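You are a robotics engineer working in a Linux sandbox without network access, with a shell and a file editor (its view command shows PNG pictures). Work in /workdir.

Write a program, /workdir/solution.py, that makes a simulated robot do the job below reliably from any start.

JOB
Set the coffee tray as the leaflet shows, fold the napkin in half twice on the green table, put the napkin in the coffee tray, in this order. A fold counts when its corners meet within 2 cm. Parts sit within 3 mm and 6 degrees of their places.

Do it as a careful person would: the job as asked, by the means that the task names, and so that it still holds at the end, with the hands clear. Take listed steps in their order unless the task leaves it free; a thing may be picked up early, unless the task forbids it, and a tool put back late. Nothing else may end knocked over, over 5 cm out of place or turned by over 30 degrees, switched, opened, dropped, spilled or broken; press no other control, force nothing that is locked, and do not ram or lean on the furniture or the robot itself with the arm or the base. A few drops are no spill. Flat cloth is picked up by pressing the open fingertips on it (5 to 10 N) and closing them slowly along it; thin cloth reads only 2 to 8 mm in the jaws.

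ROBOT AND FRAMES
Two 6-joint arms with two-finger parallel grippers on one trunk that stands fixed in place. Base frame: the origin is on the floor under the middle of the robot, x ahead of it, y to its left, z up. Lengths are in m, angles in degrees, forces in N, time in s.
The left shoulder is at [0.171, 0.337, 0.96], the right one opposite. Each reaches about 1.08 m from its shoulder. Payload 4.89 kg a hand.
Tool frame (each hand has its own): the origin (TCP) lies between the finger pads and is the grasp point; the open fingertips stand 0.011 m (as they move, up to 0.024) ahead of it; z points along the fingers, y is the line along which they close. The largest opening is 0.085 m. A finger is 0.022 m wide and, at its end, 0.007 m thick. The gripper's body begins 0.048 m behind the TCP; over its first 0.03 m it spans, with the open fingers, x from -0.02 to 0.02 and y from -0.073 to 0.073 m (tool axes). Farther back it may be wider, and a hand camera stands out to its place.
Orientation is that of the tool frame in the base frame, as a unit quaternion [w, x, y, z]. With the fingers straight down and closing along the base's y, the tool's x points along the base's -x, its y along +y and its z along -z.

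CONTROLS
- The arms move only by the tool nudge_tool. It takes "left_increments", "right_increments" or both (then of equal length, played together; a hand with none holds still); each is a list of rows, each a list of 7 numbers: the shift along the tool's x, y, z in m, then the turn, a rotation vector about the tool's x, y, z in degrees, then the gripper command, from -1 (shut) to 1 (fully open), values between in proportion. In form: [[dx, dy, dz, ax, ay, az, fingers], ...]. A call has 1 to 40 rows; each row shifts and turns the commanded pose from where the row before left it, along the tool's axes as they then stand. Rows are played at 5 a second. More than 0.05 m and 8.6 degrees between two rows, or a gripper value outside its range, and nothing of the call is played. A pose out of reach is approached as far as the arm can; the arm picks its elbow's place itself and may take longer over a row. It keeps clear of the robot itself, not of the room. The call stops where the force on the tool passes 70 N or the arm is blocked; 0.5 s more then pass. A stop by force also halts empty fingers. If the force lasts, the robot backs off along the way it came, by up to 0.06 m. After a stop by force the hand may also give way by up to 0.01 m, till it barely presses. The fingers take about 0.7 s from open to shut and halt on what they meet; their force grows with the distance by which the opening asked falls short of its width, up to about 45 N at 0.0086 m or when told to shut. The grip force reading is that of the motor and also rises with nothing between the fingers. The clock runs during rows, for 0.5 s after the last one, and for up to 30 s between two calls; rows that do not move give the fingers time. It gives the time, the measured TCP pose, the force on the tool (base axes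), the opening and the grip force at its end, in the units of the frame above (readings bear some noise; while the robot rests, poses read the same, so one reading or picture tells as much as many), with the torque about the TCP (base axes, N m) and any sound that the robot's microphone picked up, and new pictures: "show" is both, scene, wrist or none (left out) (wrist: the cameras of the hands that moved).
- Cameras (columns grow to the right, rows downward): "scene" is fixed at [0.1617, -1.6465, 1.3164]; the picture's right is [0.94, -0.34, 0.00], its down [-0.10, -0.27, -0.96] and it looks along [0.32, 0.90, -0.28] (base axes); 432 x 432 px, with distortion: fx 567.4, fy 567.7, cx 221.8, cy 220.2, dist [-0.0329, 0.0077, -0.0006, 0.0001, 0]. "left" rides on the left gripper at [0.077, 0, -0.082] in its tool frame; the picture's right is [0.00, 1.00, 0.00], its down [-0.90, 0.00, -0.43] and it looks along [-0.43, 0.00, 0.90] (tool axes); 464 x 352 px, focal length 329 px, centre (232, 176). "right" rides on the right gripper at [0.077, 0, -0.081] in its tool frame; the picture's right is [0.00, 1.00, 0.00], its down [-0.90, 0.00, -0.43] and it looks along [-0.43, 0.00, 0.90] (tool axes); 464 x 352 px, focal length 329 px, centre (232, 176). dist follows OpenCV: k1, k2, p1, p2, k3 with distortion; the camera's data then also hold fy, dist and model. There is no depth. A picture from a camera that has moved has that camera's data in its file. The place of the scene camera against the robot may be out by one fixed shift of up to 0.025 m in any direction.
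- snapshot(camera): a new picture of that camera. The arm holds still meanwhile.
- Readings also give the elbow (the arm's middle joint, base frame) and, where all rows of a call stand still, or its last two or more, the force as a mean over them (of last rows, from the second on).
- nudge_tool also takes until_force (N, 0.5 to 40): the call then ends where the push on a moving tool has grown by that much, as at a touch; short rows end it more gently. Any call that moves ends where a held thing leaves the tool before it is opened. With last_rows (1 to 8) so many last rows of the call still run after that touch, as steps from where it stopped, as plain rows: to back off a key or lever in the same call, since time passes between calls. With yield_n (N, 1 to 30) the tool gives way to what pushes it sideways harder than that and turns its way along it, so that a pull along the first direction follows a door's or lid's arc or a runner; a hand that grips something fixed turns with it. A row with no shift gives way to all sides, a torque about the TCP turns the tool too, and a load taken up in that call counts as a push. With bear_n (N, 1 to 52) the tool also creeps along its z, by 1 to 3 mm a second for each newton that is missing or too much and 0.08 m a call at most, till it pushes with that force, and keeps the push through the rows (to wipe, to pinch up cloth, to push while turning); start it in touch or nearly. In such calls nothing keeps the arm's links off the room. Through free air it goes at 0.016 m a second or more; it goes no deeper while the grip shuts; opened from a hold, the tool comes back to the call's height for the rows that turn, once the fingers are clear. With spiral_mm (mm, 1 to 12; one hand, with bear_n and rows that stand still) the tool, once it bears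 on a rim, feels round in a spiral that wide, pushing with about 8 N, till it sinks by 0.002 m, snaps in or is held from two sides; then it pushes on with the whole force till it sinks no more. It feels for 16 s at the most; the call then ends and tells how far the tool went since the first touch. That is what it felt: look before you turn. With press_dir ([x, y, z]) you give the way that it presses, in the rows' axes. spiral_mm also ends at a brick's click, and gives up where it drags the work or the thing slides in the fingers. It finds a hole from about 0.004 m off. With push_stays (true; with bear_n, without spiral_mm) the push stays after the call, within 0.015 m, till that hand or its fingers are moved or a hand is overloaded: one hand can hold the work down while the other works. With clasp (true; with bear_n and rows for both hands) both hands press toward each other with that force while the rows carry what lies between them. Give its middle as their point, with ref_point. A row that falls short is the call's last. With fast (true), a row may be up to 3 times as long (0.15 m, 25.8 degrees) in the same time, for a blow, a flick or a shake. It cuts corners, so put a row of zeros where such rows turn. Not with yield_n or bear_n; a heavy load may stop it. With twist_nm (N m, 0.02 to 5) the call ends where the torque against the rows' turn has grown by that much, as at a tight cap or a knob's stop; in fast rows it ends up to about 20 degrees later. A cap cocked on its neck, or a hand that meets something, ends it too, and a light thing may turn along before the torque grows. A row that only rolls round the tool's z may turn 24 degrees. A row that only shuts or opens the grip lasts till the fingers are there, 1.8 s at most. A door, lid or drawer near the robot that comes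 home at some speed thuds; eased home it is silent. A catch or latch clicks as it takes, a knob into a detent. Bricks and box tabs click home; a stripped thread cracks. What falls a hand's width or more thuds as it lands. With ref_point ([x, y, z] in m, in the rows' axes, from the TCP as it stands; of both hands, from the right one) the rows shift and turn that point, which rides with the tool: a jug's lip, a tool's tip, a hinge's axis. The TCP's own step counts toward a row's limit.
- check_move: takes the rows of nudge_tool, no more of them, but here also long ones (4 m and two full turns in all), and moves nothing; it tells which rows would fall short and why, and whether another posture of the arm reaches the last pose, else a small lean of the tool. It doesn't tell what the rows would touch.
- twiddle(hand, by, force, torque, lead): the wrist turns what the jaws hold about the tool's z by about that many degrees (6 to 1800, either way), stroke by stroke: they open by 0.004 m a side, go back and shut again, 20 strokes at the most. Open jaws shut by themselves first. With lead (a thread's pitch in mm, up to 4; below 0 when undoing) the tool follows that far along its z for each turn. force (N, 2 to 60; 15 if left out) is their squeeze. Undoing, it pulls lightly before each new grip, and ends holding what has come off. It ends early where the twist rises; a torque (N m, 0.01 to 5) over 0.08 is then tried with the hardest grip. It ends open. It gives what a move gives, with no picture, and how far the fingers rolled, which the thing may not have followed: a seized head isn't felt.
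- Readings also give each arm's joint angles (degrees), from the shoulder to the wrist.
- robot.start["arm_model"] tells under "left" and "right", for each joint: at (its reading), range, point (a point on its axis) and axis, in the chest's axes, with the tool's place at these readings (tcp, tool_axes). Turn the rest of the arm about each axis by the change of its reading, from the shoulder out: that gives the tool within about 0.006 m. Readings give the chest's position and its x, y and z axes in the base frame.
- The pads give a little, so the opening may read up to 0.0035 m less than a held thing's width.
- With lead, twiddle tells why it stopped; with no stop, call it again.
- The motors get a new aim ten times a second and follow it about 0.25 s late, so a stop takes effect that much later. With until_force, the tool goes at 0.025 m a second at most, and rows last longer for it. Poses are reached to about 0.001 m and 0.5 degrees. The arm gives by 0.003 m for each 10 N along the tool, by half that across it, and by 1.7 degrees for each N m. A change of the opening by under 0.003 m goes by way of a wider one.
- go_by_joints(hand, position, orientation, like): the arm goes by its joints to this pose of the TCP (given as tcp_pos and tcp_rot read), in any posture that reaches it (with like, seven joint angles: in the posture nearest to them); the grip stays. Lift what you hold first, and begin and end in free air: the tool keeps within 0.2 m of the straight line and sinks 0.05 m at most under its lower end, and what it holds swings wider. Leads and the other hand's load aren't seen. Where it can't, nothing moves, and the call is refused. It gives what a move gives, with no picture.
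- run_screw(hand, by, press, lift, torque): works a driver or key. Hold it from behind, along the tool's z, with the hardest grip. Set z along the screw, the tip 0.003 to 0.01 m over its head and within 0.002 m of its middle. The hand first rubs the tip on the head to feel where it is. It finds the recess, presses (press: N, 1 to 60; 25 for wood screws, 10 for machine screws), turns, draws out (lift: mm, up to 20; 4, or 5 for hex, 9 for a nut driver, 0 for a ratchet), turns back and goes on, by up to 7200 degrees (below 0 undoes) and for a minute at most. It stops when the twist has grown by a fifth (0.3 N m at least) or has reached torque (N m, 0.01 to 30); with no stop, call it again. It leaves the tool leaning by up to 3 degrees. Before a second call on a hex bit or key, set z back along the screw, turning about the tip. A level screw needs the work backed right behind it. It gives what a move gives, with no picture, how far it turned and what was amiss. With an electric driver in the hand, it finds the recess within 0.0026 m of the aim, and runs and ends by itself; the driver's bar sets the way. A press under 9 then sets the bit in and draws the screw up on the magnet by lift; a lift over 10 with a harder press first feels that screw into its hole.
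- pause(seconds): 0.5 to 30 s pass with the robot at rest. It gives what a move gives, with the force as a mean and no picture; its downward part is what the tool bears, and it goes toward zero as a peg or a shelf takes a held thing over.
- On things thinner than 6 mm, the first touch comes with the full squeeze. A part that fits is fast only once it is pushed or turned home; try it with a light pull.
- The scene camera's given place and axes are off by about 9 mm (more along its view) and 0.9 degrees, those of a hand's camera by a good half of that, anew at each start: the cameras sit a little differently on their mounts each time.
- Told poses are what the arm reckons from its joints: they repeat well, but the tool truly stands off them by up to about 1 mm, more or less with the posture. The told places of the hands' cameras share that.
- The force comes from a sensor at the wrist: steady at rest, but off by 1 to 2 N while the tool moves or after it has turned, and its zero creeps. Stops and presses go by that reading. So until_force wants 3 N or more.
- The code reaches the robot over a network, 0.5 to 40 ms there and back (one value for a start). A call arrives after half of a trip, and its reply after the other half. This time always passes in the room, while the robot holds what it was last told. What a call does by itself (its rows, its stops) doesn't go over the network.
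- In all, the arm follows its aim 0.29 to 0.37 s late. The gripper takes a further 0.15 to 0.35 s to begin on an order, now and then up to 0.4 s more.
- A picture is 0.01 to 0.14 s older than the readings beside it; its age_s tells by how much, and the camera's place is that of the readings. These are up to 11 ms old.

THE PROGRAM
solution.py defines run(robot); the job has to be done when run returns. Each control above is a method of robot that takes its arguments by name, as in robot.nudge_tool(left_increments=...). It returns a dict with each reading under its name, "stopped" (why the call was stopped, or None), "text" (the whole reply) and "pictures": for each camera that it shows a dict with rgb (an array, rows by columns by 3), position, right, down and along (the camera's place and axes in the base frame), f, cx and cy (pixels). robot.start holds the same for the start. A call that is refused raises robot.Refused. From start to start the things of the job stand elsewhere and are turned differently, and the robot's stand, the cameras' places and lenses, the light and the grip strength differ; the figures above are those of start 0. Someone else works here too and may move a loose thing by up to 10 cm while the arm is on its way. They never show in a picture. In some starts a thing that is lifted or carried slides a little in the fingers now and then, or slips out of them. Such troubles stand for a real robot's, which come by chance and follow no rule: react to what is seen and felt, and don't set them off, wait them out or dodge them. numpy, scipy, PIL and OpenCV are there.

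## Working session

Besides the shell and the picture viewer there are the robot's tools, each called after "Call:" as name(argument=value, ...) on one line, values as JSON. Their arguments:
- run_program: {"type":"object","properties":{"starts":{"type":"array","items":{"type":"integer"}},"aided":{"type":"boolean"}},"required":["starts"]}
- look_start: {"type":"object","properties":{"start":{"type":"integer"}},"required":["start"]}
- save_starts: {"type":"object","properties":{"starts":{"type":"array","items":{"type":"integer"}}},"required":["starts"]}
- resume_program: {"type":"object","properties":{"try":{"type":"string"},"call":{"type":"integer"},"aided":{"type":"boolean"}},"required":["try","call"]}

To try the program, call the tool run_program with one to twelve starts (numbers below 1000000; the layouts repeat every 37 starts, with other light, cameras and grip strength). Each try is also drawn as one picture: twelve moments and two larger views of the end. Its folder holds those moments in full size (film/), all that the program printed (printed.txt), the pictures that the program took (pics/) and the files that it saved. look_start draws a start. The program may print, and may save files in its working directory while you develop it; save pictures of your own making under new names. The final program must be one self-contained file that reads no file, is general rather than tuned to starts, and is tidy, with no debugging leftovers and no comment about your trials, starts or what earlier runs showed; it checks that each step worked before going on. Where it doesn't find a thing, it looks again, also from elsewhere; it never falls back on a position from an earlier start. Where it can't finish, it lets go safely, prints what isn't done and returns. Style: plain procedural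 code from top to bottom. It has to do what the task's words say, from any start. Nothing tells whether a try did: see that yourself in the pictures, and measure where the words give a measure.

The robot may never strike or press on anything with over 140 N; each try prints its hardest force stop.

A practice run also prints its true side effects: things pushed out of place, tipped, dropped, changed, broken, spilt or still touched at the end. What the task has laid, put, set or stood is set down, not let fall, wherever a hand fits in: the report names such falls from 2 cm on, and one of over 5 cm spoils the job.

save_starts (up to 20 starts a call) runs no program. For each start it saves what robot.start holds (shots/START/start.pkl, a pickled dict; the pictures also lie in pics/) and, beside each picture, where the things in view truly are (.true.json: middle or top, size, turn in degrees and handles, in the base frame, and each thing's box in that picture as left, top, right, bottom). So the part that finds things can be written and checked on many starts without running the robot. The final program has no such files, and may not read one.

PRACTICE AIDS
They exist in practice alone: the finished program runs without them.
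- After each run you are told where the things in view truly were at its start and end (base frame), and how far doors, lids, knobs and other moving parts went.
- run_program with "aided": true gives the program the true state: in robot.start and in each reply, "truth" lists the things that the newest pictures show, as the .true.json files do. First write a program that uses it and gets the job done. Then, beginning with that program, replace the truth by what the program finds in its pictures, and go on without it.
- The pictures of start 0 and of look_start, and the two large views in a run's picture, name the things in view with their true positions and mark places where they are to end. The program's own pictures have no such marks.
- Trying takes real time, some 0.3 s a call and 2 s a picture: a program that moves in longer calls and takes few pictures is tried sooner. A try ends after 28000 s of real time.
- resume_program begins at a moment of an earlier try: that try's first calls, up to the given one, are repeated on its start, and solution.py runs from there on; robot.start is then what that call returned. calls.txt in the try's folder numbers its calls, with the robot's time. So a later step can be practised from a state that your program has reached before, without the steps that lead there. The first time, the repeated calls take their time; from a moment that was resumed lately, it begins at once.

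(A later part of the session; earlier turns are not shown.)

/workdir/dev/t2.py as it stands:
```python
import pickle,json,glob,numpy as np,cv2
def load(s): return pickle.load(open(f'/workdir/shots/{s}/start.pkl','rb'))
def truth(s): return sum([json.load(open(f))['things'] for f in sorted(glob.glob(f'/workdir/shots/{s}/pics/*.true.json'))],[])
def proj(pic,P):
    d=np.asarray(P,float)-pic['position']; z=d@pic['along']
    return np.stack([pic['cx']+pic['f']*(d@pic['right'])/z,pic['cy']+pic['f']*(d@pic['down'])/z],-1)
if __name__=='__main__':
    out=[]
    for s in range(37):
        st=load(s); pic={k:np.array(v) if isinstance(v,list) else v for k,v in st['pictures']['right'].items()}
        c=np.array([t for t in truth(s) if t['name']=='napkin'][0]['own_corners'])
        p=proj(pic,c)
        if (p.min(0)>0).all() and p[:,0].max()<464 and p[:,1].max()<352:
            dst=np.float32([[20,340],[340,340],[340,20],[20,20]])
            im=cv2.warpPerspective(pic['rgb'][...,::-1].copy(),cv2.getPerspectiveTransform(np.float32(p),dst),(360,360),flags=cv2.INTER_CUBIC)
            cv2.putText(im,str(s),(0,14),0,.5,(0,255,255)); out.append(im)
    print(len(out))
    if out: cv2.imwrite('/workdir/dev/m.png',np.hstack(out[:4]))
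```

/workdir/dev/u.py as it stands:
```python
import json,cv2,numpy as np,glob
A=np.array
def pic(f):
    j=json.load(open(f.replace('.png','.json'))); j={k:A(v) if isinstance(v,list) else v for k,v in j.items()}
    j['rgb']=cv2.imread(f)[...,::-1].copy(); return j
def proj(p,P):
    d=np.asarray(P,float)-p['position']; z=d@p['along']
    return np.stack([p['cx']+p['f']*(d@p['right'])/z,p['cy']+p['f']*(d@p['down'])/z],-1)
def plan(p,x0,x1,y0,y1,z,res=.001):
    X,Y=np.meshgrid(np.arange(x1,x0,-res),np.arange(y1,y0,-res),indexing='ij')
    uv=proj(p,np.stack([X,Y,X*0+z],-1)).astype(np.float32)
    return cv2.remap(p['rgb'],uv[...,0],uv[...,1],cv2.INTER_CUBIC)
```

```bash
cd /workdir; cat src/b_vision.py src/c_survey.py
```

```text
# ------------------------------------------------------------------ vision

def make_view(hand, picture):
    """A picture with its camera, its colours relative to the table's green and the fingers masked out."""
    rgb = picture["rgb"].astype(np.float32)
    logs = np.log(cv2.GaussianBlur(rgb, (0, 0), 0.6) + 4)
    tint = np.dstack([logs[..., 0] - logs[..., 1], logs[..., 2] - logs[..., 1], logs[..., 1]])
    few = tint[::4, ::4].reshape(-1, 3)
    few = few[(few[:, 0] < -0.08) & (few[:, 0] > -0.45) & (few[:, 1] < -0.02) & (few[:, 2] > 3.8)]
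    if len(few) > 300 or hand not in state["green"]:
        state["green"][hand] = np.median(few, 0) if len(few) else np.array([-0.18, -0.15, 4.85])
    view = dict(hand=hand, rgb=rgb, tint=(tint - state["green"][hand]).astype(np.float32), f=picture["f"],
                centre=np.array([picture["cx"], picture["cy"]]), told_eye=np.array(picture["position"]),
                told_axes=np.column_stack([picture["right"], picture["down"], picture["along"]]))
    view = mounted(view, state["mount"][hand])
    position, rotation = pose(hand)
    width = opening(hand)
    hidden = np.zeros(rgb.shape[:2], np.uint8)
    for side in (1, -1):
        finger = [(x * half, side * y, z) for x in (1, -1) for half, y, z in (
            (0.011, width / 2 - 0.001, tip_lead(width)), (0.011, width / 2 + 0.009, tip_lead(width)),
            (0.014, width / 2 + 0.022, tip_lead(width) - 0.04), (0.02, 0.07, -0.05), (0.011, width / 2 - 0.001, -0.04))]
        outline = cv2.convexHull(to_pixels(view, position + finger @ rotation.T).astype(np.int32))
        cv2.fillConvexPoly(hidden, outline, 1)
    view["free"] = 1 - cv2.dilate(hidden, np.ones((7, 7), np.uint8)).astype(np.float32)
    return view


def look(hand):
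    reply = state["robot"].snapshot(camera=hand)
    dbg_picture(hand, reply)  #DBG
    return make_view(hand, reply["pictures"][hand])


def mounted(view, mount):
    """The view with its camera shifted and turned on its mount."""
    return dict(view, eye=view["told_eye"] + view["told_axes"] @ mount[:3],
                axes=view["told_axes"] @ Rotation.from_rotvec(mount[3:]).as_matrix())


def to_pixels(view, points):
    local = (np.asarray(points, float) - view["eye"]) @ view["axes"]
    return local[..., :2] / np.maximum(local[..., 2:], 0.01) * view["f"] + view["centre"]


def to_plane(view, pixels, z):
    flat = (np.asarray(pixels, float) - view["centre"]) / view["f"]
    rays = np.concatenate([flat, np.ones_like(flat[..., :1])], -1) @ view["axes"].T
    return view["eye"] + rays * (z - view["eye"][2]) / np.minimum(rays[..., 2:], -0.01)


def sample(view, image, points):
    """The image's values at a two-dimensional array of points in the room; zero outside the picture."""
    pixels = to_pixels(view, points).astype(np.float32)
    return cv2.remap(image, pixels[..., 0], pixels[..., 1], cv2.INTER_LINEAR)


def grid(centre, half, z, cell):
    steps = np.arange(-half, half + cell / 2, cell)
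    x, y = np.meshgrid(centre[0] + steps, centre[1] + steps, indexing="ij")
    return np.dstack([x, y, np.full_like(x, z)])


def ramp(values, low, high):
    return np.clip((values - low) / (high - low), 0, 1)


def colour(view, name):
    """How much each pixel has of a colour, from 0 to 1."""
    red, blue, light = np.moveaxis(view["tint"], 2, 0)
    if name == "green":
        share = ramp(red, 0.16, 0.06) * ramp(abs(blue), 0.2, 0.1)
    elif name == "white":
        share = ramp(red, 0.06, 0.16) * ramp(red, 0.42, 0.32) * ramp(abs(blue - 0.12), 0.2, 0.12) * ramp(light, -2.0, -1.6)
    elif name == "clay":
        share = ramp(red + 0.4 * blue, 0.40, 0.56) * ramp(blue, 0.06, -0.02)
    elif name == "blue":
        share = ramp(blue - 0.3 * red, 0.16, 0.32)
    elif name == "wood":
        share = ramp(red, 0.2, 0.35) * ramp(blue, -0.03, -0.13)
    else:
        share = ramp(red, 0.72, 0.88) * ramp(blue, -0.08, 0.0)
    return (share * view["free"]).astype(np.float32)


def edge_shifts(view, image, points, normals, reach):
    """How far along each normal the image falls most steeply, by how much, and whether that is in view.

    In an image of several channels any change counts as a fall.
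    """
    steps = np.linspace(-reach, reach, 25)
    across = points[:, None] + normals[:, None] * steps[:, None]
    fall = -np.diff(sample(view, image, across), axis=1)
    fall = norm(fall, 2) if fall.ndim == 3 else np.maximum(fall, 0)
    fall = cv2.GaussianBlur(fall, (7, 1), 1.2)
    peak = np.maximum(fall - 0.7 * fall.max(1, keepdims=True), 0)
    peak *= abs(np.arange(24) - fall.argmax(1)[:, None]) <= 4
    shifts = peak @ (steps[1:] + steps[:-1]) / 2 / (peak.sum(1) + 1e-9)
    return shifts, fall.max(1), sample(view, view["free"], across).min(1) > 0.9


def robust_fit(rows, values, weights, scale):
    """Least squares that lets go of values which disagree by much more than `scale`."""
    trust = weights
    for widen in (6, 3, 1.5, 1, 1):
        fit = np.linalg.solve(rows.T @ (rows * trust[:, None]) + 0.05 * np.eye(rows.shape[1]), rows.T @ (values * trust))
        trust = weights / (1 + ((values - rows @ fit) / (scale * widen)) ** 2) ** 2
    return fit


def calibrate(views, centre):
    """Find how the camera sits on its mount: the napkin's pattern must agree between the views."""
    plan = grid(centre, 0.15, CLOTH_Z, 0.001)
    mount = np.zeros(6)
    for reach in (14, 6, 3):
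        placed = [mounted(view, mount) for view in views]
        flats = [sample(view, view["tint"][..., 0] * view["free"], plan) for view in placed]
        pairs = []
        for i in range(len(views)):
            for j in range(min(i, 1) if reach > 10 else i):
                here, there = [], []
                for row in range(35, 270, 25):
                    for column in range(35, 270, 25):
                        patch = flats[i][row - 20:row + 21, column - 20:column + 21]
                        if patch.std() < 0.1 or patch.min() < 0.08:
                            continue
                        window = flats[j][row - 20 - reach:row + 21 + reach, column - 20 - reach:column + 21 + reach]
                        match = cv2.matchTemplate(window, patch, cv2.TM_CCOEFF_NORMED)
                        a, b = np.unravel_index(match.argmax(), match.shape)
                        if match[a, b] < 0.93 or min(a, b) == 0 or max(a, b) == 2 * reach:
                            continue
                        shift = [k - reach + 0.5 * (m[0] - m[2]) / (m[0] - 2 * m[1] + m[2])
                                 for k, m in ((a, match[a - 1:a + 2, b]), (b, match[a, b - 1:b + 2]))]
                        here.append(plan[row, column])
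                        there.append(plan[row, column] + at_height(shift, 0) * 0.001)
                if here:
                    pairs.append((i, j, to_pixels(placed[i], here), to_pixels(placed[j], there)))

        def misfit(trial):
            tried = [mounted(view, trial) for view in views]
            gaps = [(to_plane(tried[i], a, CLOTH_Z) - to_plane(tried[j], b, CLOTH_Z))[:, :2].ravel() * 1000
                    for i, j, a, b in pairs]
            return np.concatenate(gaps + [trial * [100, 100, 100, 50, 50, 50]])

        result = least_squares(misfit, mount, loss="cauchy", f_scale=1.5 if reach > 10 else 0.5, x_scale=0.001)
        mount = result.x
    dbg("calibrated", len(result.fun), np.median(abs(result.fun)), mount[:3] * 1000, np.degrees(mount[3:]))  #DBG
    return mount if len(result.fun) > 150 and np.median(abs(result.fun)) < 0.5 else None


def rim_strength(view, kind, feet):
    """For each of some feet, how well the picture's edges run along the rims of a part that stands there."""
    height, radius = PARTS[kind]["height"], PARTS[kind]["mouth"]
    rims = [(height, radius), (0.007, PART_RADIUS) if kind == "lid" else (height, radius - 0.003)]
    points = feet[:, None] + np.concatenate([EZ * z + size * RING for z, size in rims])
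    image = np.log(cv2.GaussianBlur(view["rgb"], (0, 0), 0.8) + 12)
    reach = np.tile(RING, (2, 1)) * (0.0004 + norm(feet.mean(0) - view["eye"]) / view["f"])
    across, along = (norm(sample(view, image, points + step) - sample(view, image, points - step), 2)
                     for step in (reach, np.cross(EZ, reach)))
    seen = np.minimum(sample(view, view["free"], points + reach), sample(view, view["free"], points - reach)) > 0.99
    strength = np.tanh(np.maximum(across - along, 0) / 0.25) * seen
    facing = np.tile(RING, (2, 1)) @ direction(heading(view["eye"] - feet.mean(0))) > 0.7
    return np.sqrt(strength.sum(1) / (seen.sum(1) + 30) * strength[:, facing].mean(1))


def top_colour(view, kind, feet):
    """For each of some feet, how much of a part's colour lies where its top would be."""
    part = PARTS[kind]
    radii = {"lid": [0.018], "beaker": [0.022, 0.014]}.get(kind, [part["mouth"] - 0.002])
    ring = EZ * (0.01 if kind == "lid" else part["height"]) + np.concatenate([size * RING[::4] for size in radii])
    share = cv2.dilate(colour(view, part["colour"]), np.ones((3, 3), np.uint8))
    return np.concatenate([sample(view, share, some[:, None] + ring).mean(1)
                           for some in np.array_split(feet, len(feet) // 20000 + 1)])


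def locate(view, kind, near, half):
    """Find an upright part about a place by its rims; give its foot and how clear it is."""
    for half, cell in ((half, 0.0015), (0.0015, 0.0003)):
        feet = grid(near, half, near[2], cell).reshape(-1, 3)
        clear = rim_strength(view, kind, feet) * np.sqrt(top_colour(view, kind, feet))
        near = feet[clear.argmax()]
    return near, clear.max() * (1.25 if kind == "lid" else 1)


def is_hollow(view, top):
    """Whether a round clay top at this place is dark inside, as the open pot is and the lid is not."""
    inside = top + np.array([0.011, 0.014, 0.017])[:, None, None] * RING
    return np.percentile(sample(view, view["tint"][..., 2], inside), 25) < -0.75


def find_parts(view, kinds):
    """The parts that stand upright in a view, best first, as (clearness, kind, foot)."""
    feet = on_ground(grid(to_plane(view, view["centre"], TABLE_Z), 0.33, TABLE_Z, 0.003).reshape(-1, 3))
    feet = feet[(feet[:, 0] > state["edge"]) & (feet[:, 0] < state["edge"] + 0.55)]
    found = []
    for kind in set(kinds):
        share = top_colour(view, kind, feet)
        likely = feet[np.argsort(-share)[:min(4000, (share > 0.6).sum())]]
        strength = rim_strength(view, kind, likely) if len(likely) else []
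        for _ in range(8):
            if max(strength, default=0) < 0.15:
                break
            foot, clear = locate(view, kind, likely[strength.argmax()], 0.003)
            strength[norm((likely - foot)[:, :2], 1) < 0.03] = 0
            top = foot + EZ * (0.008 if kind == "lid" else 0.045)
            likeness = PARTS[kind]["colour"] != "clay" or is_hollow(view, top) == (kind == "sugar pot")
            if clear > 0.45 and likeness and not is_placed(foot):
                found.append((clear, kind, foot))
    return distinct(found)


def is_placed(foot):
    return any(norm((foot - in_tray(place, z))[:2]) < 0.03 and foot[2] < z + 0.03 for _, place, z in state["placed"])


def distinct(found):
    kept = []
    for clear, kind, foot in sorted(found, key=lambda entry: -entry[0]):
        if all(norm((foot - other)[:2]) > 0.04 for _, _, other in kept):
            kept.append((clear, kind, foot))
    return kept


def mosaic(views, name, plan):
    """The share of a colour at each point of a plan, over the views that see the point, and how many do."""
    seen = sum(sample(view, view["free"], plan) for view in views)
    return sum(sample(view, colour(view, name), plan) for view in views) / np.maximum(seen, 0.5), seen


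def largest_patch(mask):
    count, labels, sizes, _ = cv2.connectedComponentsWithStats(mask.astype(np.uint8))
    return labels == 1 + sizes[1:, cv2.CC_STAT_AREA].argmax() if count > 1 else labels > 0


def box_around(points):
    """Middle, turn (within 45 degrees of straight) and sides of the smallest box round some points."""
    middle, sides, angle = cv2.minAreaRect(points[:, :2].astype(np.float32))
    quarters = round(angle / 90)
    return np.array(middle), angle - 90 * quarters, np.roll(sides, quarters)


def find_tray(views):
    """The tray's place and turn, or None."""
    plan = grid([0.9, -0.25], 0.5, TRAY_TOP_Z, 0.004)
    wood = cv2.morphologyEx(mosaic(views, "wood", plan)[0], cv2.MORPH_OPEN, np.ones((3, 3), np.uint8))
    points = plan[largest_patch(wood > 0.5)]
    if len(points) < 1500:
        return None
    middle, yaw, sides = box_around(points)
    return np.array([*middle, yaw]) if abs(sides - 2 * TRAY_HALF).max() < 0.03 else None


def fit_tray(views, tray, first_reach=0.008):
    """Draw the tray's rim and pockets onto the pictures; give its pose and the share of the rim that fits."""
    along = np.linspace(-0.92, 0.92, 40)[:, None]
    sides = [(normal * TRAY_HALF + along * normal[::-1] * TRAY_HALF, np.tile(normal, (40, 1)))
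             for normal in np.array([[1.0, 0], [-1, 0], [0, 1], [0, -1]])]
    ring = RING[::2, :2]
    pockets = [(place + POCKET_RADIUS * ring, ring) for _, place, z in LEAFLET if z == TRAY_FLOOR_Z]
    places, outward = (np.pad(np.concatenate(part), ((0, 0), (0, 1))) for part in zip(*sides, *pockets))
    on_rim = np.arange(len(places)) < 160
    for reach in (first_reach, first_reach / 2, 0.004, 0.003):
        rows, values, weights, counted = [], [], [], []
        for view in views:
            arms, normals = places @ turn(EZ, tray[2]).T, outward @ turn(EZ, tray[2]).T
            points = arms + at_height(tray, TRAY_TOP_Z)
            points[on_rim & (((view["eye"] - points) * normals).sum(1) > 0), 2] = TABLE_Z
            shifts, fall, seen = edge_shifts(view, view["rgb"], points, normals, reach)
            if reach > 0.004:
                shifts, fall, seen = edge_shifts(view, colour(view, "wood"), points, normals, reach)
                fall = fall * 30 * on_rim
            rows.append(np.column_stack([normals[:, :2], np.cross(arms, normals)[:, 2] / 0.14]))
            values.append(shifts)
            weights.append(seen * ramp(fall, 0.6, 2.0))
            counted.append(seen & on_rim)
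        rows, values, weights, counted = (np.concatenate(part) for part in (rows, values, weights, counted))
        step = robust_fit(rows, values, weights, max(reach / 5, 0.0006))
        tray = tray + step * [1, 1, np.degrees(1 / 0.14)]
    good = counted & (weights > 0.5) & (abs(values - rows @ step) < 0.0015)
    return tray, good.sum() / max(counted.sum(), 60)


def find_table_edge(views, near_y):
    """Where the green table begins in x, about this y, or None."""
    xs = np.arange(0.4, 0.95, 0.002)
    plan = np.dstack(np.broadcast_arrays(xs[None], near_y + np.linspace(-0.2, 0.2, 41)[:, None], TABLE_Z))
    green, seen = mosaic(views, "green", plan)
    rises = (green[:, 6:] > 0.8) & (green[:, :-6] < 0.2) & (seen[:, :-6] > 0.5) & (np.cumsum(green, 1)[:, :-6] < 2)
    if rises.any(1).sum() < 8:
        return None
    points = plan[:, 0].copy()
    points[:, 0] = np.median(xs[rises.argmax(1)][rises.any(1)]) + 0.004
    fits = [edge_shifts(view, view["rgb"], points, np.tile(EX, (41, 1)), 0.008) for view in views]
    return points[0, 0] + np.median(np.concatenate([shifts[seen] for shifts, _, seen in fits]))


# ------------------------------------------------------------------ survey

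def look_at(hand, target, distance, yaw=0.0, tilt=-10.0):
    """Look at a point from this distance, leaning the hand further out where the arm needs it."""
    for lean in np.arange(tilt, 40, 5.0):
        rotation = downward(yaw, lean)
        position = target - rotation @ (distance * CAMERA_ALONG + CAMERA_PLACE)
        position[2] = max(position[2], TRAVEL_Z)
        if stretch(hand, position, rotation) < REACH - 0.01:
            break
    while stretch(hand, position, rotation) > REACH - 0.01:
        position = position - 0.01 * direction(from_shoulder(hand, position))
    move({hand: way_to(hand, position, rotation, OPEN)}, step=0.048, swing=8.4, hold=1)
    return look(hand)


def cloth_mask(views, plan):
    """Where a plan shows the checked cloth."""
    cell = plan[1, 0, 0] - plan[0, 0, 0]
    red, seen = mosaic(views, "red", plan)
    bare = mosaic(views, "green", plan)[0] + mosaic(views, "wood", plan)[0]
    near = cv2.dilate((red > 0.5).astype(np.uint8), np.ones((2 * int(0.021 / cell) + 1,) * 2, np.uint8))
    mask = (near > 0) & (bare < 0.5) & (seen > 0.5)
    return largest_patch(cv2.morphologyEx(mask.astype(np.uint8), cv2.MORPH_OPEN, np.ones((3, 3), np.uint8)))


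def napkin_box(views):
    """Middle, turn and sides of the napkin, or None."""
    plan = grid([0.85, 0.0], 0.5, CLOTH_Z, 0.003)
    points = plan[cloth_mask(views, plan)]
    return box_around(points) if len(points) > 1000 else None


def survey_table():
    """Find the tray, the napkin and the table's edge, and calibrate both cameras over the napkin."""
    park("left")
    views = []
    for count, (x, y) in enumerate([(0.8, -0.3), (0.8, 0.0), (0.95, -0.15), (0.8, -0.55), (0.8, 0.2), (0.65, -0.15)]):
        views.append(look_at("right", np.array([x, y, TABLE_Z]), 0.5, tilt=-5))
        tray, box = find_tray(views), napkin_box(views)
        if count and tray is not None and box is not None and min(box[2]) > NAPKIN - 0.02:
            break
    else:
        raise RuntimeError("the tray and the spread napkin were not both found")
    middle = at_height(box[0], CLOTH_Z)
    for hand in ("right", "left"):
        park(OTHER[hand])
        seen = []
        for shift in (0.0, 0.04, -0.04):
            for yaw, tilt, distance, aside in ((0, -10, 0.36, 0), (-60, -10, 0.3, 0), (0, -20, 0.24, 0.05),
                                               (60, -10, 0.3, 0), (90, -10, 0.3, 0), (0, 0, 0.3, -0.1)):
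                target = middle + [shift - 0.05, SIDE[hand] * (0.02 - aside), 0]
                seen.append(look_at(hand, target, distance, SIDE[hand] * yaw, tilt))
            mount = calibrate(seen[-6:], middle)
            if mount is not None:
                break
        else:
            raise RuntimeError(f"the {hand} camera could not be calibrated")
        state["mount"][hand] = mount
    views = [mounted(view, state["mount"][view["hand"]]) for view in views + seen]
    state["tray"] = fit_tray(views[:2], tray, 0.02)[0]
    state["napkin"] = napkin_box(views)
    state["edge"] = find_table_edge(views, middle[1])
    dbg("survey", state["tray"], state["napkin"], state["edge"])  #DBG
    if state["edge"] is None:
        raise RuntimeError("the table's edge was not found")


def survey_parts():
    """Look over the table until all parts that are not yet in the tray are found."""
    wanted = [kind for kind, _, _ in LEAFLET[len(state["placed"]):]]
    left_of_napkin = state["napkin"][0][1] + NAPKIN / 2
    found = []
    spots = [("left", 0.2, 0.12, 0), ("left", 0.2, 0.36, 0), ("left", 0.36, 0.25, 0), ("left", 0.12, 0.25, 30),
             ("left", 0.2, -0.1, -30), ("left", 0.25, 0.55, 0), ("right", 0.2, -0.2, 0), ("right", 0.2, -0.45, 0)]
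    for count, (hand, ahead, aside, yaw) in enumerate(spots):
        park(OTHER[hand])
        view = look_at(hand, np.array([state["edge"] + ahead, left_of_napkin + aside, TABLE_Z]), 0.42, yaw, -5)
        found += find_parts(view, wanted)
        parts = []
        for clear, kind, foot in distinct(found):
            if sum(part["kind"] == kind for part in parts) < wanted.count(kind):
                parts.append(dict(kind=kind, foot=foot, clear=clear))
        if count and sum(part["clear"] > CLEAR for part in parts) == len(wanted):
            break
    state["loose"] = parts
    dbg_parts(parts)  #DBG


def is_known(foot, but=None):
    return any(norm((foot - part["foot"])[:2]) < 0.02 for part in state["loose"] if part is not but)


def find_again(hand, part, spot):
    """Look for a part that has slipped out of the fingers or been moved; failing that, forget where all parts were."""
    for yaw in (0, 45):
        view = look_at(hand, at_height(spot, TABLE_Z), 0.36, SIDE[hand] * -yaw)
        for clear, _, foot in find_parts(view, [part["kind"]]):
            if clear > CLEAR and not is_known(foot, part):
                dbg("RES found again", part["kind"], clear, foot)  #DBG
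                part["foot"] = foot
                return
    state["loose"] = []
```

```bash
cd /workdir; cat src/d_parts.py; cat dev/pv.py; ls runs | tail -30
```

```text
# ------------------------------------------------------------ the coffee set

def obstacles(but=None):
    """Rows of x, y and top height for the parts that stand about."""
    feet = [(part["kind"], part["foot"]) for part in state["loose"] if part is not but]
    feet += [(kind, in_tray(place, z)) for kind, place, z in state["placed"]]
    return np.array([foot + EZ * PARTS[kind]["height"] for kind, foot in feet] + [[9, 9, 0]])


def hand_points(width):
    """Points on the outside of the fingers, the gripper's body and its camera, in the tool frame."""
    points = [(x, side * (width / 2 + 0.007 + 0.024 * depth ** 0.7), tip_lead(width) * (1 - depth) - 0.048 * depth)
              for x in (-0.012, 0, 0.012) for side in (1, -1) for depth in np.linspace(0, 1, 6)]
    points += [(x, y, -0.05) for x in (-0.02, 0.02) for y in np.linspace(-0.07, 0.07, 7)]
    points += [(x, y, -0.08) for x in (-0.04, 0.04) for y in (-0.04, 0, 0.04)]
    points += [(x, y, z) for x, z in ((0.05, -0.075), (0.075, -0.065), (0.1, -0.06), (0.112, -0.09))
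               for y in (-0.025, 0, 0.025)]
    return np.array(points)


def clearance(position, rotation, width, tops):
    points = (position + hand_points(width) @ rotation.T)[:, None]
    beside = norm(points[..., :2] - tops[:, :2], 2) - PART_RADIUS
    above = points[..., 2] - tops[:, 2]
    return np.where(above > 0, np.hypot(np.maximum(beside, 0), above), beside).min()


def hold_position(kind, foot, rotation):
    """Where the TCP is when the hand holds a part that stands on this foot."""
    part = PARTS[kind]
    lean = np.hypot(*rotation[:2, 2])
    return foot + EZ * (part["hold"] + 0.008 * lean) - rotation[:, 2] * (tip_lead(part["width"]) - part["past"])


def plan_hold(hand, kind, foot, tilts, tops, play_room=0.024):
    """The best way to have the hand round a part, as (merit, yaw, tilt), or None."""
    outward = from_shoulder(hand, foot)
    plans = []
    for tilt in tilts:
        for swing in range(-90, 91, 10):
            rotation = downward(outward + swing, tilt)
            position = hold_position(kind, foot, rotation)
            if stretch(hand, position, rotation) < REACH:
                room = clearance(position, rotation, PARTS[kind]["width"] + play_room, tops)
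                if room > 0.003:
                    plans.append((min(room, 0.018) - 0.0003 * tilt - 0.00004 * abs(swing), outward + swing, tilt))
    return max(plans, default=None)


def plan_pick(hand, part):
    tilts = (0, 7, 14, 21) if hand == "right" else (0, 7, 14, 21, 28, 35, 42)
    return plan_hold(hand, part["kind"], part["foot"], tilts, obstacles(part))


def pick(hand, part):
    """Take a part from where it stands; give the hand's tilt, or None where it is not held."""
    kind, width = part["kind"], PARTS[part["kind"]]["width"]
    park(OTHER[hand])
    for _ in range(4):
        plan = plan_pick(hand, part)
        if plan is None:
            return None
        rotation = downward(*plan[1:])
        above = hold_position(kind, part["foot"], rotation) + EZ * 0.09
        move({hand: way_to(hand, above, rotation, OPEN)}, hold=1)
        view = look(hand)
        foot, clear = locate(view, kind, part["foot"], 0.015)
        if clear < 0.55:
            dbg("RES not there", kind, clear, foot, part["foot"])  #DBG
            find_again(hand, part, part["foot"])
            return None
        if any(sure > 0.75 and not is_known(other) for sure, _, other in find_parts(view, PARTS)):
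            dbg("RES stranger", find_parts(view, PARTS))  #DBG
            state["loose"] = []
            return None
        shift, part["foot"] = norm(foot - part["foot"]), foot
        if shift < 0.005:
            break
    dbg_found(hand, part, clear, plan)  #DBG
    position = hold_position(kind, part["foot"], rotation)
    move({hand: [(position + EZ * 0.07, None, width + 0.024)]}, step=0.02)
    if not try_move({hand: [(position, None, None)]}, step=0.01, hold=1, until_force=8):
        move({hand: [(None, None, width - 0.011)]}, rows=5, hold=2)
        dbg_held(hand, "gripped")  #DBG
        if abs(opening(hand) + 0.0007 - width) < 0.004:
            return plan[2]
    let_go(hand, width)
    find_again(hand, part, part["foot"])
    return None


def let_go(hand, width):
    move({hand: [(None, None, width + 0.014)]}, rows=3, hold=2)
    move({hand: [(pose(hand)[0] + EZ * 0.045, None, None)]}, step=0.012)
    move({hand: [(at_height(pose(hand)[0], max(TRAVEL_Z, pose(hand)[0][2])), None, OPEN)]})


def held_foot(hand, kind):
    position, rotation = pose(hand)
    return position - hold_position(kind, np.zeros(3), rotation)


def set_down(hand, part):
    """Lower the held part until it stands, and let go."""
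    foot = on_ground(held_foot(hand, part["kind"]))
    position = hold_position(part["kind"], foot, pose(hand)[1])
    try_move({hand: [(position - EZ * 0.004, None, None)]}, step=0.005, until_force=4)
    dbg_held(hand, "set down")  #DBG
    let_go(hand, PARTS[part["kind"]]["width"])
    part["foot"] = foot


def slide_in_fingers(view, kind):
    """How far the held part has slid down in the fingers."""
    slides = np.arange(-0.003, 0.034, 0.0005)
    strength = rim_strength(view, kind, held_foot(view["hand"], kind) - slides[:, None] * EZ)
    slide = slides[strength.argmax()]
    return slide if strength.max() > 0.28 and slide > (0.006 if kind == "lid" else 0.003) else 0.0


def low_way(hand, part, end, rotation):
    """The (foot, rotation) pairs that take the held part to a place: low, and round or over what stands about."""
    kind, start, tops = part["kind"], part["foot"], obstacles(part)
    across = direction(heading(end - start) + 90)
    ways = []
    for share, aside in [(0.5, 0)] + [(share, aside) for share in (0.1, 0.3) for aside in (-0.1, -0.05, 0.05, 0.1)]:
        via = start + share * (end - start) + aside * across
        first, second = norm(via - start), norm(end - via)
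        count = int((first + second) / 0.02) + 8
        gone = np.linspace(0, first + second, count + 1)
        feet = np.column_stack([np.interp(gone, [0, first, first + second], axis) for axis in zip(start, via, end)])
        aims = [pose(hand)[1]] + [aim for _, aim, _ in line((start, pose(hand)[1], 0), (end, rotation, 0), count)]
        for foot, aim in zip(feet, aims):
            under = [TRAY_TOP_Z if off_tray(foot) < 0.04 else TABLE_Z, *tops[norm(tops[:, :2] - foot[:2], 1) < 0.062, 2]]
            foot[2] = max(under) + 0.016 if kind == "lid" else max(TRAY_TOP_Z, *under) + 0.024
            while clearance(hold_position(kind, foot, aim), aim, PARTS[kind]["width"], tops) < 0.006:
                foot[2] += 0.01
        feet[:, 2] = (feet[:, 2] - 1.5 * np.maximum(abs(gone - gone[:, None]) - 0.02, 0)).max(1)
        span = max(stretch(hand, hold_position(kind, foot, aim), aim) for foot, aim in zip(feet, aims))
        if not aside or span < REACH and via[0] > state["edge"] + 0.05:
            ways.append((gone[-1] * (feet[:, 2].mean() - TABLE_Z + 0.03), list(zip(feet, aims))))
    return min(ways, key=lambda way: way[0])[1]


def carry(hand, part, foot, rotation):
    """Bring the held part over a place; give how far it has slid in the fingers, or None where it did not arrive.

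    A part that has slid far is set down to be taken anew; one that has slipped out is looked for.
    """
    kind, width = part["kind"], PARTS[part["kind"]]["width"]
    way = low_way(hand, part, foot, rotation)
    before_tray = max(1, sum(off_tray(foot) > 0.04 for foot, _ in way))
    slide = 0.0
    for leg in (way[:1], way[1:before_tray], way[before_tray:]):
        if not leg:
            continue
        stops = [(hold_position(kind, foot + EZ * slide, aim), aim, None) for foot, aim in leg]
        stopped = try_move({hand: stops}, step=0.012 if kind in ("lid", "carafe") else 0.022, hold=1)
        here = held_foot(hand, kind)
        if opening(hand) < width - 0.005:
            dbg("RES LOST", kind, here, stopped)  #DBG
            let_go(hand, width)
            find_again(hand, part, here)
            return None
        slide = slide_in_fingers(look(hand), kind)
        dbg_held(hand, "carried %.1f" % (slide * 1000), new=False)  #DBG
        free = norm(obstacles(part)[:, :2] - here[:2], 1).min() > 0.06 and off_tray(here) > 0.03
        if stopped or slide > 0.012 and free:
            dbg("RES SLID", kind, stopped)  #DBG
            set_down(hand, part)
            return None
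    return slide


def relay_spot(part, tilt):
    """A bare spot beside the napkin where the left hand can set a part down and the right hand can take it."""
    middle, yaw, sides = state["napkin"]
    tops = obstacles(part)
    spots = []
    for x in state["edge"] + np.arange(0.04, 0.3, 0.015):
        for y in middle[1] + np.arange(0.16, 0.42, 0.015):
            foot = np.array([x, y, TABLE_Z])
            if outside(foot, middle, yaw, sides / 2) > 0.036 and norm(tops[:, :2] - foot[:2], 1).min() > 0.066:
                spots.append((norm(foot[:2] - [0.06, -0.42]), x, y))
    plans = []
    for _, x, y in sorted(spots)[:40]:
        foot = np.array([x, y, TABLE_Z])
        take = plan_hold("right", part["kind"], foot, (0, 7, 14, 21), tops)
        give = take and plan_hold("left", part["kind"], foot, (tilt,), tops, 0.014)
        if give:
            plans.append((take[0] + min(give[0] + 0.0003 * tilt, 0.012), x, y, give[1]))
            if plans[-1][0] > 0.027:
                break
    return max(plans, default=None)


def hand_over(part):
    """Move a part that the right hand cannot reach to where it can."""
    plan = plan_pick("left", part)
    if plan is None or relay_spot(part, plan[2]) is None:
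        raise RuntimeError(f"the {part['kind']} cannot be reached")
    tilt = pick("left", part)
    if tilt is None:
        return
    _, x, y, yaw = relay_spot(part, tilt)
    if carry("left", part, np.array([x, y, TABLE_Z]), downward(yaw, tilt)) is not None:
        set_down("left", part)


def look_at_tray():
    """Look at the tray, which shifts easily, and note where it stands."""
    view = look_at("right", in_tray((0, 0.02), TRAY_TOP_Z), 0.36)
    tray, fit = fit_tray([view], state["tray"])
    if fit < 0.6:
        views = [view, look_at("right", in_tray((0, 0), TRAY_TOP_Z), 0.52, tilt=-5)]
        tray = find_tray(views)
        if tray is None:
            raise RuntimeError("the tray was not found again")
        tray = fit_tray(views, tray, 0.02)[0]
    dbg("tray", tray, fit)  #DBG
    state["tray"] = tray
    return view


def press_home(part, foot):
    """Press a part into its place with the fingertips; give by how much it still stands too high."""
    kind, width = part["kind"], PARTS[part["kind"]]["press"]
    tops = obstacles(part)
    rotation = downward(*plan_hold("right", kind, foot, (0, 7, 14, 21), tops[norm(tops[:, :2] - foot[:2], 1) > 0.02], 0)[1:])
    position = tips_at(foot + EZ * PARTS[kind]["height"], rotation, width)
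    move({"right": way_to("right", position + EZ * 0.022, rotation, width)}, hold=1)
    try_move({"right": [(position - EZ * 0.006, None, None)]}, step=0.003, until_force=12)
    high = pose("right")[0][2] - position[2]
    dbg("RES press", kind, round(high * 1000, 1), state["reply"]["right_ft_force"], state["reply"]["stopped"])  #DBG
    move({"right": [(position + EZ * 0.04, None, None)]}, step=0.015)
    return high


def seat(part, place, z):
    """Take a part with the right hand and set it into its place; tell whether it sits there."""
    kind = part["kind"]
    tilt = pick("right", part)
    if tilt is None:
        return False
    foot = in_tray(place, z)
    tops = obstacles(part)
    plan = plan_hold("right", kind, foot, (tilt,), tops[norm(tops[:, :2] - foot[:2], 1) > 0.02], 0.014)
    rotation = downward(plan[1], tilt)
    slide = carry("right", part, foot, rotation)
    if slide is None:
        return False
    position = hold_position(kind, foot + EZ * slide, rotation)
    try_move({"right": [(position - EZ * 0.004, None, None)]}, step=0.005, until_force=4)
    short = pose("right")[0][2] - position[2]
    dbg("RES insert", kind, round(short * 1000, 1), state["reply"]["right_ft_force"])  #DBG
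    if short > 0.002:
        try_move({"right": [(None, None, None)]}, rows=5, bear_n=8, spiral_mm=4, press_dir=(-rotation[2]).tolist())
        dbg("RES spiral", kind, round((pose("right")[0][2] - position[2]) * 1000, 1), state["reply"]["stopped"])  #DBG
    dbg_held("right", "seated", foot)  #DBG
    let_go("right", PARTS[kind]["width"])
    view = look_at_tray()
    part["foot"] = in_tray(place, z)
    dbg_seated(view, kind, foot)  #DBG
    if short > 0.0012 or slide:
        high = press_home(part, part["foot"])
        view = look_at_tray()
        dbg_seated(view, kind, foot)  #DBG
        part["foot"] = in_tray(place, z + max(high, 0))
    seen, clear = locate(view, kind, part["foot"], 0.008)
    dbg("RES check", kind, round(clear, 2), _mm(seen - part["foot"]))  #DBG
    if clear < 0.4:
        find_again("right", part, foot)
        return False
    return part["foot"][2] < z + 0.0025


def set_tray():
    for kind, place, z in LEAFLET:
        for _ in range(10):
            if not any(part["kind"] == kind for part in state["loose"]):
                survey_parts()
            parts = [part for part in state["loose"] if part["kind"] == kind]
            if not parts:
                raise RuntimeError(f"no {kind} was found standing on the table")
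            part = min(parts, key=lambda part: norm(part["foot"][:2] - [0.06, -0.42]))
            if plan_pick("right", part) is None:
                hand_over(part)
            elif seat(part, place, z):
                state["placed"].append((kind, place, z))
                state["loose"] = [other for other in state["loose"] if other is not part]
                break
        else:
            raise RuntimeError(f"the {kind} could not be set in its place")
exec(open('/workdir/dev/off.py').read())
# pv.py cols scale run:n,n,n-n ...
ims=[]
for a in sys.argv[3:]:
    run,ns=a.split(':'); V=runviews('runs/'+run.replace('_','_start'))
    for n in ns.split(','):
        lo,hi=map(int,(n.split('-')*2)[:2])
        ims+=[bgr(rv(V[k]),'%s #%d'%(run[4:],k)) for k in V if lo<=k<=hi]
sheet(ims,int(sys.argv[1]),float(sys.argv[2]))
022_start3
022_start4
022_start6
022_start7
022_start8
022_start9
023_start13
023_start3
023_start4
023_start40
023_start50
023_start8
024_start0
024_start2
024_start22
024_start3
024_start4
024_start9
025_start13
025_start17
025_start22
025_start4
026_start13
026_start2
026_start21
026_start22
026_start29
026_start35
026_start7
026_start8
```

View /workdir/start0/pics/000_scene.png

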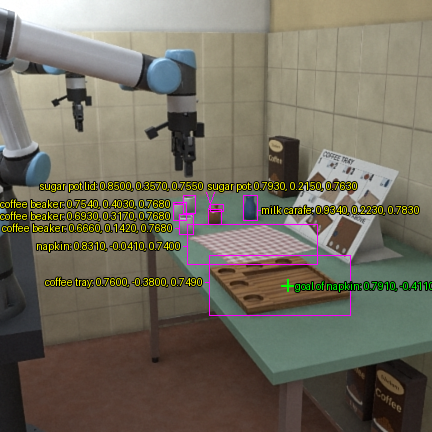

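```bash
cd /workdir; for s in 2 21 35 7; do echo == $s; grep RES runs/026_start$s/log.txt | cut -c1-330; done; cat dev/off.py
```

```text
== 2
RES cloth #33 ([[17, 192], [27, -112], [336, -108], [325, 198]], [304, 308, 305, 308]) true ([[18, 192, 1], [29, -110, 1], [332, -105, 1], [321, 198, 1]], 432, 0.743)
RES pinch [0.0019, 0.0019]
RES variant high
RES free [[0, 156, 56], [-8, -147, 58], [-8, -153, 58], [8, 149, 61]] 
RES hang [[-7, 156, 17], [-3, -147, 17], [-2, -153, 17], [6, 149, 21]] 
RES cloth #54 ([[58, 190], [52, -116], [209, -113], [206, 199]], [306, 156, 311, 148]) true ([[202, 199, 1], [204, -103, 1], [206, -110, 1], [203, 192, 2]], 309, 0.759)
RES bear [0.7575 0.04   0.7543] [-1.1, -0.4, 6.0]
RES cloth #61 ([[5, 136], [5, -12], [277, -23], [277, 133]], [148, 273, 156, 272]) true ([[-31, 135, -14], [267, 132, 1], [274, 133, 1], [-27, 135, -7]], 305, 0.759)
RES at edge [2.8, -2.4, 0.0] -1.4
RES clamp [0.0035, 0.0026] [[-1.5, 2.0, -4.9], [-4.3, -0.2, 7.9]]
RES cloth #69 ([[110, 135], [110, 2], [212, -18], [206, 136]], [133, 104, 154, 96]) true ([[29, 132, 139], [199, 134, 1], [204, 135, 1], [29, 132, 161]], 237, 0.901)
RES apex held 0.02721037193473086 end 0.7974611369893355 aside 0.0004183982466559599 pitch 10
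RES cloth #76 ([[63, 146], [77, -14], [218, -19], [215, 134]], [161, 141, 154, 152]) true ([[202, 132, 19], [201, 133, 1], [205, 135, 2], [211, 133, 3]], 18, 0.784)
RES bear [0.7694 0.062  0.7553] [0.3, -1.0, 6.3]
RES cloth #83 ([[5, 77], [5, -76], [118, -75], [130, 73]], [153, 113, 149, 126]) true ([[-25, 75, 11], [-18, 74, -11], [-19, 79, -10], [-20, 84, -3]], 23, 0.765)
RES at edge [1.6, -11.6, 0.0] -0.8
RES clamp [0.0035] [[4.1, 2.6, 3.3]]
RES hang #91 [[-79, 68, 265], [-65, 49, 229], [-67, 42, 231], [-80, 47, 237]] 44 1.011 
RES laid #94 [[-71, -75, 40], [-63, -78, 3], [-72, -82, 15], [-80, -74, 15]] 38 0.786 
RES in tray #100 [[-71, -88, 17], [-71, -77, 1], [-70, -87, 1], [-78, -78, 2]] 19 0.777 
== 21
RES cloth #33 ([[65, 190], [111, -109], [417, -68], [370, 232]], [303, 309, 303, 308]) true ([[66, 190, 1], [113, -109, 1], [413, -66, 2], [367, 231, 1]], 431, 0.748)
RES pinch [0.002, 0.002]
RES variant high2
RES free [[-1, 155, 58], [1, -147, 56], [3, -151, 57], [6, 149, 62]] 
RES hang [[1, 156, 33], [2, -146, 31], [4, -151, 31], [9, 149, 37]] 
RES cloth #54 ([[83, 209], [79, -97], [235, -92], [230, 218]], [306, 155, 310, 148]) true ([[228, 218, 1], [231, -85, 1], [232, -90, 1], [227, 212, 2]], 308, 0.759)
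RES bear [0.7325 0.0596 0.7551] [-1.6, -0.5, 6.2]
RES cloth #61 ([[999, 999], [999, 999], [278, -22], [277, 135]], [999, 999, 156, 999]) true ([[-30, 137, -13], [270, 133, 1], [275, 134, 1], [-25, 136, -6]], 305, 0.759)
RES cloth #63 ([[5, 138], [5, -10], [278, -22], [277, 135]], [147, 274, 156, 272]) true ([[-30, 137, -13], [270, 133, 1], [275, 134, 1], [-25, 136, -6]], 305, 0.759)
RES at edge [3.4, -2.0, 0.0] -1.6
RES clamp [0.0033, 0.0033] [[-0.8, -4.5, 1.9], [-3.6, -0.9, 3.2]]
RES cloth #71 ([[110, 136], [110, 4], [210, -16], [205, 138]], [132, 102, 154, 95]) true ([[29, 135, 141], [200, 135, 1], [204, 137, 1], [29, 132, 163]], 239, 0.903)
RES apex held 0.0266385566949342 end 0.7465236965999624 aside 0.00025773391344352525 pitch 15
RES cloth #78 ([[63, 148], [68, -13], [219, -17], [215, 137]], [162, 151, 154, 152]) true ([[203, 134, 19], [202, 135, 1], [206, 136, 2], [212, 135, 3]], 18, 0.767)
RES bear [0.7166 0.0631 0.7562] [-0.8, -0.7, 5.4]
RES cloth #85 ([[5, 80], [5, -73], [119, -71], [129, 79]], [152, 114, 150, 124]) true ([[-27, 76, 11], [-19, 75, -11], [-20, 79, -11], [-21, 85, -4]], 23, 0.761)
RES at edge [1.4, -8.9, 0.0] 0.3
RES clamp [0.004] [[3.6, -0.1, 7.0]]
RES hang #93 [[-76, 75, 257], [-63, 47, 231], [-68, 47, 229], [-78, 55, 239]] 40 1.007 
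RES laid #96 [[-75, -55, 31], [-65, -80, 5], [-70, -80, 4], [-77, -76, 9]] 37 0.777 
RES in tray #102 [[-76, -79, 17], [-70, -83, 1], [-74, -83, 1], [-81, -79, 2]] 18 0.763 
== 35
RES cloth #33 ([[73, 159], [116, -141], [420, -104], [377, 196]], [303, 306, 303, 306]) true ([[76, 158, 1], [119, -141, 1], [420, -105, 1], [378, 194, 1]], 433, 0.744)
RES pinch [0.0019, 0.0019]
RES variant high
RES free [[-10, 154, 58], [-5, -149, 57], [-5, -155, 56], [18, 147, 63]] 
RES hang [[-8, 154, 18], [-2, -149, 16], [-1, -154, 16], [20, 147, 24]] 
RES cloth #54 ([[83, 175], [76, -131], [231, -127], [229, 185]], [306, 155, 311, 146]) true ([[226, 183, 1], [229, -120, 1], [231, -127, 1], [228, 176, 2]], 310, 0.759)
RES bear [0.7322 0.0253 0.7545] [-0.9, 0.1, 6.1]
RES cloth #61 ([[999, 999], [999, 999], [276, -69], [275, 87]], [999, 999, 156, 999]) true ([[-31, 88, -11], [269, 84, 1], [276, 85, 1], [-26, 89, -3]], 307, 0.759)
RES cloth #63 ([[4, 91], [4, -55], [276, -69], [275, 87]], [146, 271, 156, 271]) true ([[-31, 88, -11], [269, 84, 1], [276, 85, 1], [-26, 89, -3]], 307, 0.759)
RES at edge [1.4, 0.1, 0.0] -1.9
RES clamp [0.003, 0.0033] [[-4.2, 1.1, 3.9], [-9.1, -2.0, 0.7]]
RES cloth #71 ([[110, 87], [110, -44], [217, -67], [208, 89]], [131, 109, 157, 98]) true ([[30, 92, 144], [205, 85, 1], [209, 87, 2], [30, 84, 159]], 238, 0.899)
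RES apex held 0.02864122774996447 end 0.7487684963531445 aside -0.00212869496778291 pitch 15
RES cloth #78 ([[55, 95], [70, -64], [216, -64], [208, 89]], [160, 146, 153, 153]) true ([[201, 88, 15], [205, 85, 1], [209, 87, 2], [209, 84, 3]], 15, 0.773)
RES bear [0.7146 0.0141 0.7554] [-2.2, 0.5, 6.3]
RES cloth #85 ([[5, 39], [5, -113], [112, -111], [130, 36]], [152, 107, 148, 126]) true ([[-28, 32, 4], [-18, 37, -6], [-19, 41, -6], [-18, 40, -2]], 16, 0.77)
RES at edge [-1.2, -1.0, 0.0] -0.3
RES clamp [0.0041] [[0.8, 4.2, 4.0]]
RES hang #93 [[-68, 65, 263], [-29, 39, 218], [-76, 58, 238], [-75, 62, 242]] 65 1.009 
RES laid #96 [[-67, -64, 37], [-65, -74, 1], [-75, -68, 9], [-74, -68, 19]] 37 0.783 
RES in tray #102 [[-71, -80, 18], [-74, -65, 1], [-75, -68, 1], [-75, -69, 3]] 23 0.77 
== 7
RES cloth #33 ([[49, 137], [57, -166], [364, -164], [357, 141]], [303, 307, 305, 308]) true ([[51, 135, 1], [58, -167, 1], [362, -165, 1], [354, 137, 1]], 432, 0.743)
RES pinch [0.0019, 0.0019]
RES variant pre
RES before [[-17, 153, 9], [-3, -149, 8], [-3, -155, 7], [17, 147, 13]] 
RES hang [[-3, 153, 8], [-4, -150, 8], [-4, -155, 8], [19, 146, 13]] 
RES cloth #52 ([[58, 142], [53, -164], [208, -159], [205, 152]], [306, 155, 311, 148]) true ([[201, 149, 1], [204, -153, 1], [206, -160, 1], [203, 143, 2]], 309, 0.759)
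RES bear [ 0.7581 -0.0069  0.7541] [-1.5, -0.9, 6.5]
RES cloth #59 ([[5, 92], [5, -56], [279, -70], [279, 87]], [147, 275, 157, 274]) true ([[-29, 87, -10], [270, 82, 1], [276, 84, 1], [-25, 88, -3]], 305, 0.759)
RES at edge [4.9, -1.0, 0.0] -2.0
RES clamp [0.0019, 0.0027] [[-1.2, 1.1, 0.1], [-2.8, 1.4, 8.0]]
RES cloth #67 ([[110, 85], [110, -46], [214, -71], [210, 85]], [132, 107, 156, 100]) true ([[29, 86, 163], [205, 83, 1], [208, 86, 2], [30, 87, 160]], 241, 0.903)
RES apex held 0.025153332040196763 end 0.8035769445546856 aside -0.006743880553028325 pitch 15
RES cloth #74 ([[65, 97], [74, -66], [219, -67], [218, 88]], [164, 145, 155, 153]) true ([[214, 81, 3], [204, 84, 1], [208, 86, 2], [215, 80, 2]], 12, 0.771)
RES bear [0.7705 0.0131 0.7555] [1.3, -0.3, 5.1]
RES cloth #81 ([[5, 37], [5, -118], [122, -109], [133, 34]], [155, 117, 143, 128]) true ([[-18, 38, 1], [-19, 29, -8], [-21, 32, -8], [-17, 38, 0]], 13, 0.771)
RES at edge [4.9, -4.1, 0.0] 1.6
RES clamp [0.0032] [[4.3, 0.7, 8.8]]
RES hang #89 [[-79, 53, 245], [-67, 52, 244], [-72, 50, 246], [-79, 58, 242]] 14 1.007 
RES laid #92 [[-78, -70, 30], [-63, -80, 22], [-71, -76, 23], [-77, -66, 25]] 20 0.776 
RES in tray #98 [[-78, -83, 1], [-67, -82, 1], [-72, -85, 1], [-77, -80, 1]] 11 0.773 
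# offline use of the sources
import sys,glob,json,pickle; sys.path.insert(0,'/workdir/dev')
exec(''.join(open(f).read() for f in sorted(glob.glob('/workdir/src/*.py'))))
from u import pic
from t2 import truth,load
A=np.array
np.set_printoptions(precision=4,suppress=True,linewidth=200)
VERB=[False]
def dbg(*a):
    if VERB[0]: print(*a)
def dbg_call(*a): pass
def dbg_picture(*a): pass
def reset(): state.clear(); state.update(green={},mount={h:np.zeros(6) for h in SIDE},pose={},reply={},grip={})
reset()
CAX=A([[0,1,0],[-.9037,0,-.4282],[-.4282,0,.9037]]).T
def vw(f,w=.085):
    p=pic(f); h='left' if 'left' in f.split('/')[-1] else 'right'
    R=np.column_stack([p['right'],p['down'],p['along']])@CAX.T
    state['pose'][h]=p['position']-R@A([.0775,0,-.0815]),R; state['reply'][h+'_gripper_width']=w
    return make_view(h,p)
KIND={'coffee beaker':'beaker','sugar pot':'sugar pot','sugar pot lid':'lid','milk carafe':'carafe'}
def draw(v,P,im,c=(0,255,255),k=1):
    for q in to_pixels(v,P).reshape(-1,2): cv2.circle(im,tuple(((q+.5)*k*8-4).astype(int).tolist()),4,c,-1,cv2.LINE_AA,3)
def runviews(run):
    V=pickle.load(open(run+'/views.pkl','rb')); fs=[f for f in sorted(glob.glob(run+'/pics/*.png'),key=lambda f:int(f.split('/')[-1].split('_')[0])) if '/000_' not in f and 'scene' not in f]
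    assert len(fs)==len(V),(len(fs),len(V))
    for (n,d),f in zip(V.items(),fs): d['file']=f
    return V
def rv(d,mount=None):
    h=d['hand']; state['pose'][h]=d['pose']; state['reply'][h+'_gripper_width']=d['width']; state['mount'][h]=d['mount'] if mount is None else mount; state.update(d['state'])
    return make_view(h,pic(d['file']))
def sheet(ims,cols,sc=1,out='/workdir/dev/m.png'):
    ims=[cv2.resize(i,None,fx=sc,fy=sc,interpolation=cv2.INTER_AREA if sc<1 else cv2.INTER_CUBIC) for i in ims]
    while len(ims)%cols: ims.append(ims[0]*0)
    cv2.imwrite(out,np.vstack([np.hstack(ims[i:i+cols]) for i in range(0,len(ims),cols)]))
def bgr(v,t=None):
    im=np.uint8(v['rgb'][...,::-1]).copy()
    if t is not None: cv2.putText(im,str(t),(3,18),0,.65,(0,255,255),2)
    return im
```

```bash
cd /workdir; python dev/pv.py 3 1.3 026_2:54,61,69,76,83,100; ls runs/026_start2 runs/026_start2/pics runs/026_start2/film
```

```text
runs/026_start2:
calls.txt
film
film.png
log.txt
pics
printed.txt
solution.py
views.pkl

runs/026_start2/film:
00_0s.png
01_13s.png
02_33s.png
03_50s.png
04_93s.png
05_99s.png
06_120s.png
07_139s.png
08_171s.png
09_192s.png
10_227s.png
11_242s.png

runs/026_start2/pics:
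000_left.json
000_left.png
000_right.json
000_right.png
000_scene.json
000_scene.png
003_right.json
003_right.png
006_right.json
006_right.png
008_right.json
008_right.png
010_right.json
010_right.png
013_right.json
013_right.png
015_right.json
015_right.png
017_right.json
017_right.png
020_right.json
020_right.png
024_left.json
024_left.png
026_left.json
026_left.png
029_left.json
029_left.png
031_left.json
031_left.png
033_left.json
033_left.png
036_left.json
036_left.png
040_right.json
040_right.png
054_scene.json
054_scene.png
056_scene.json
056_scene.png
067_right.json
067_right.png
075_right.json
075_right.png
085_left.json
085_left.png
086_right.json
086_right.png
095_right.json
095_right.png
103_right.json
103_right.png
113_scene.json
113_scene.png
116_scene.json
116_scene.png
122_right.json
122_right.png
```

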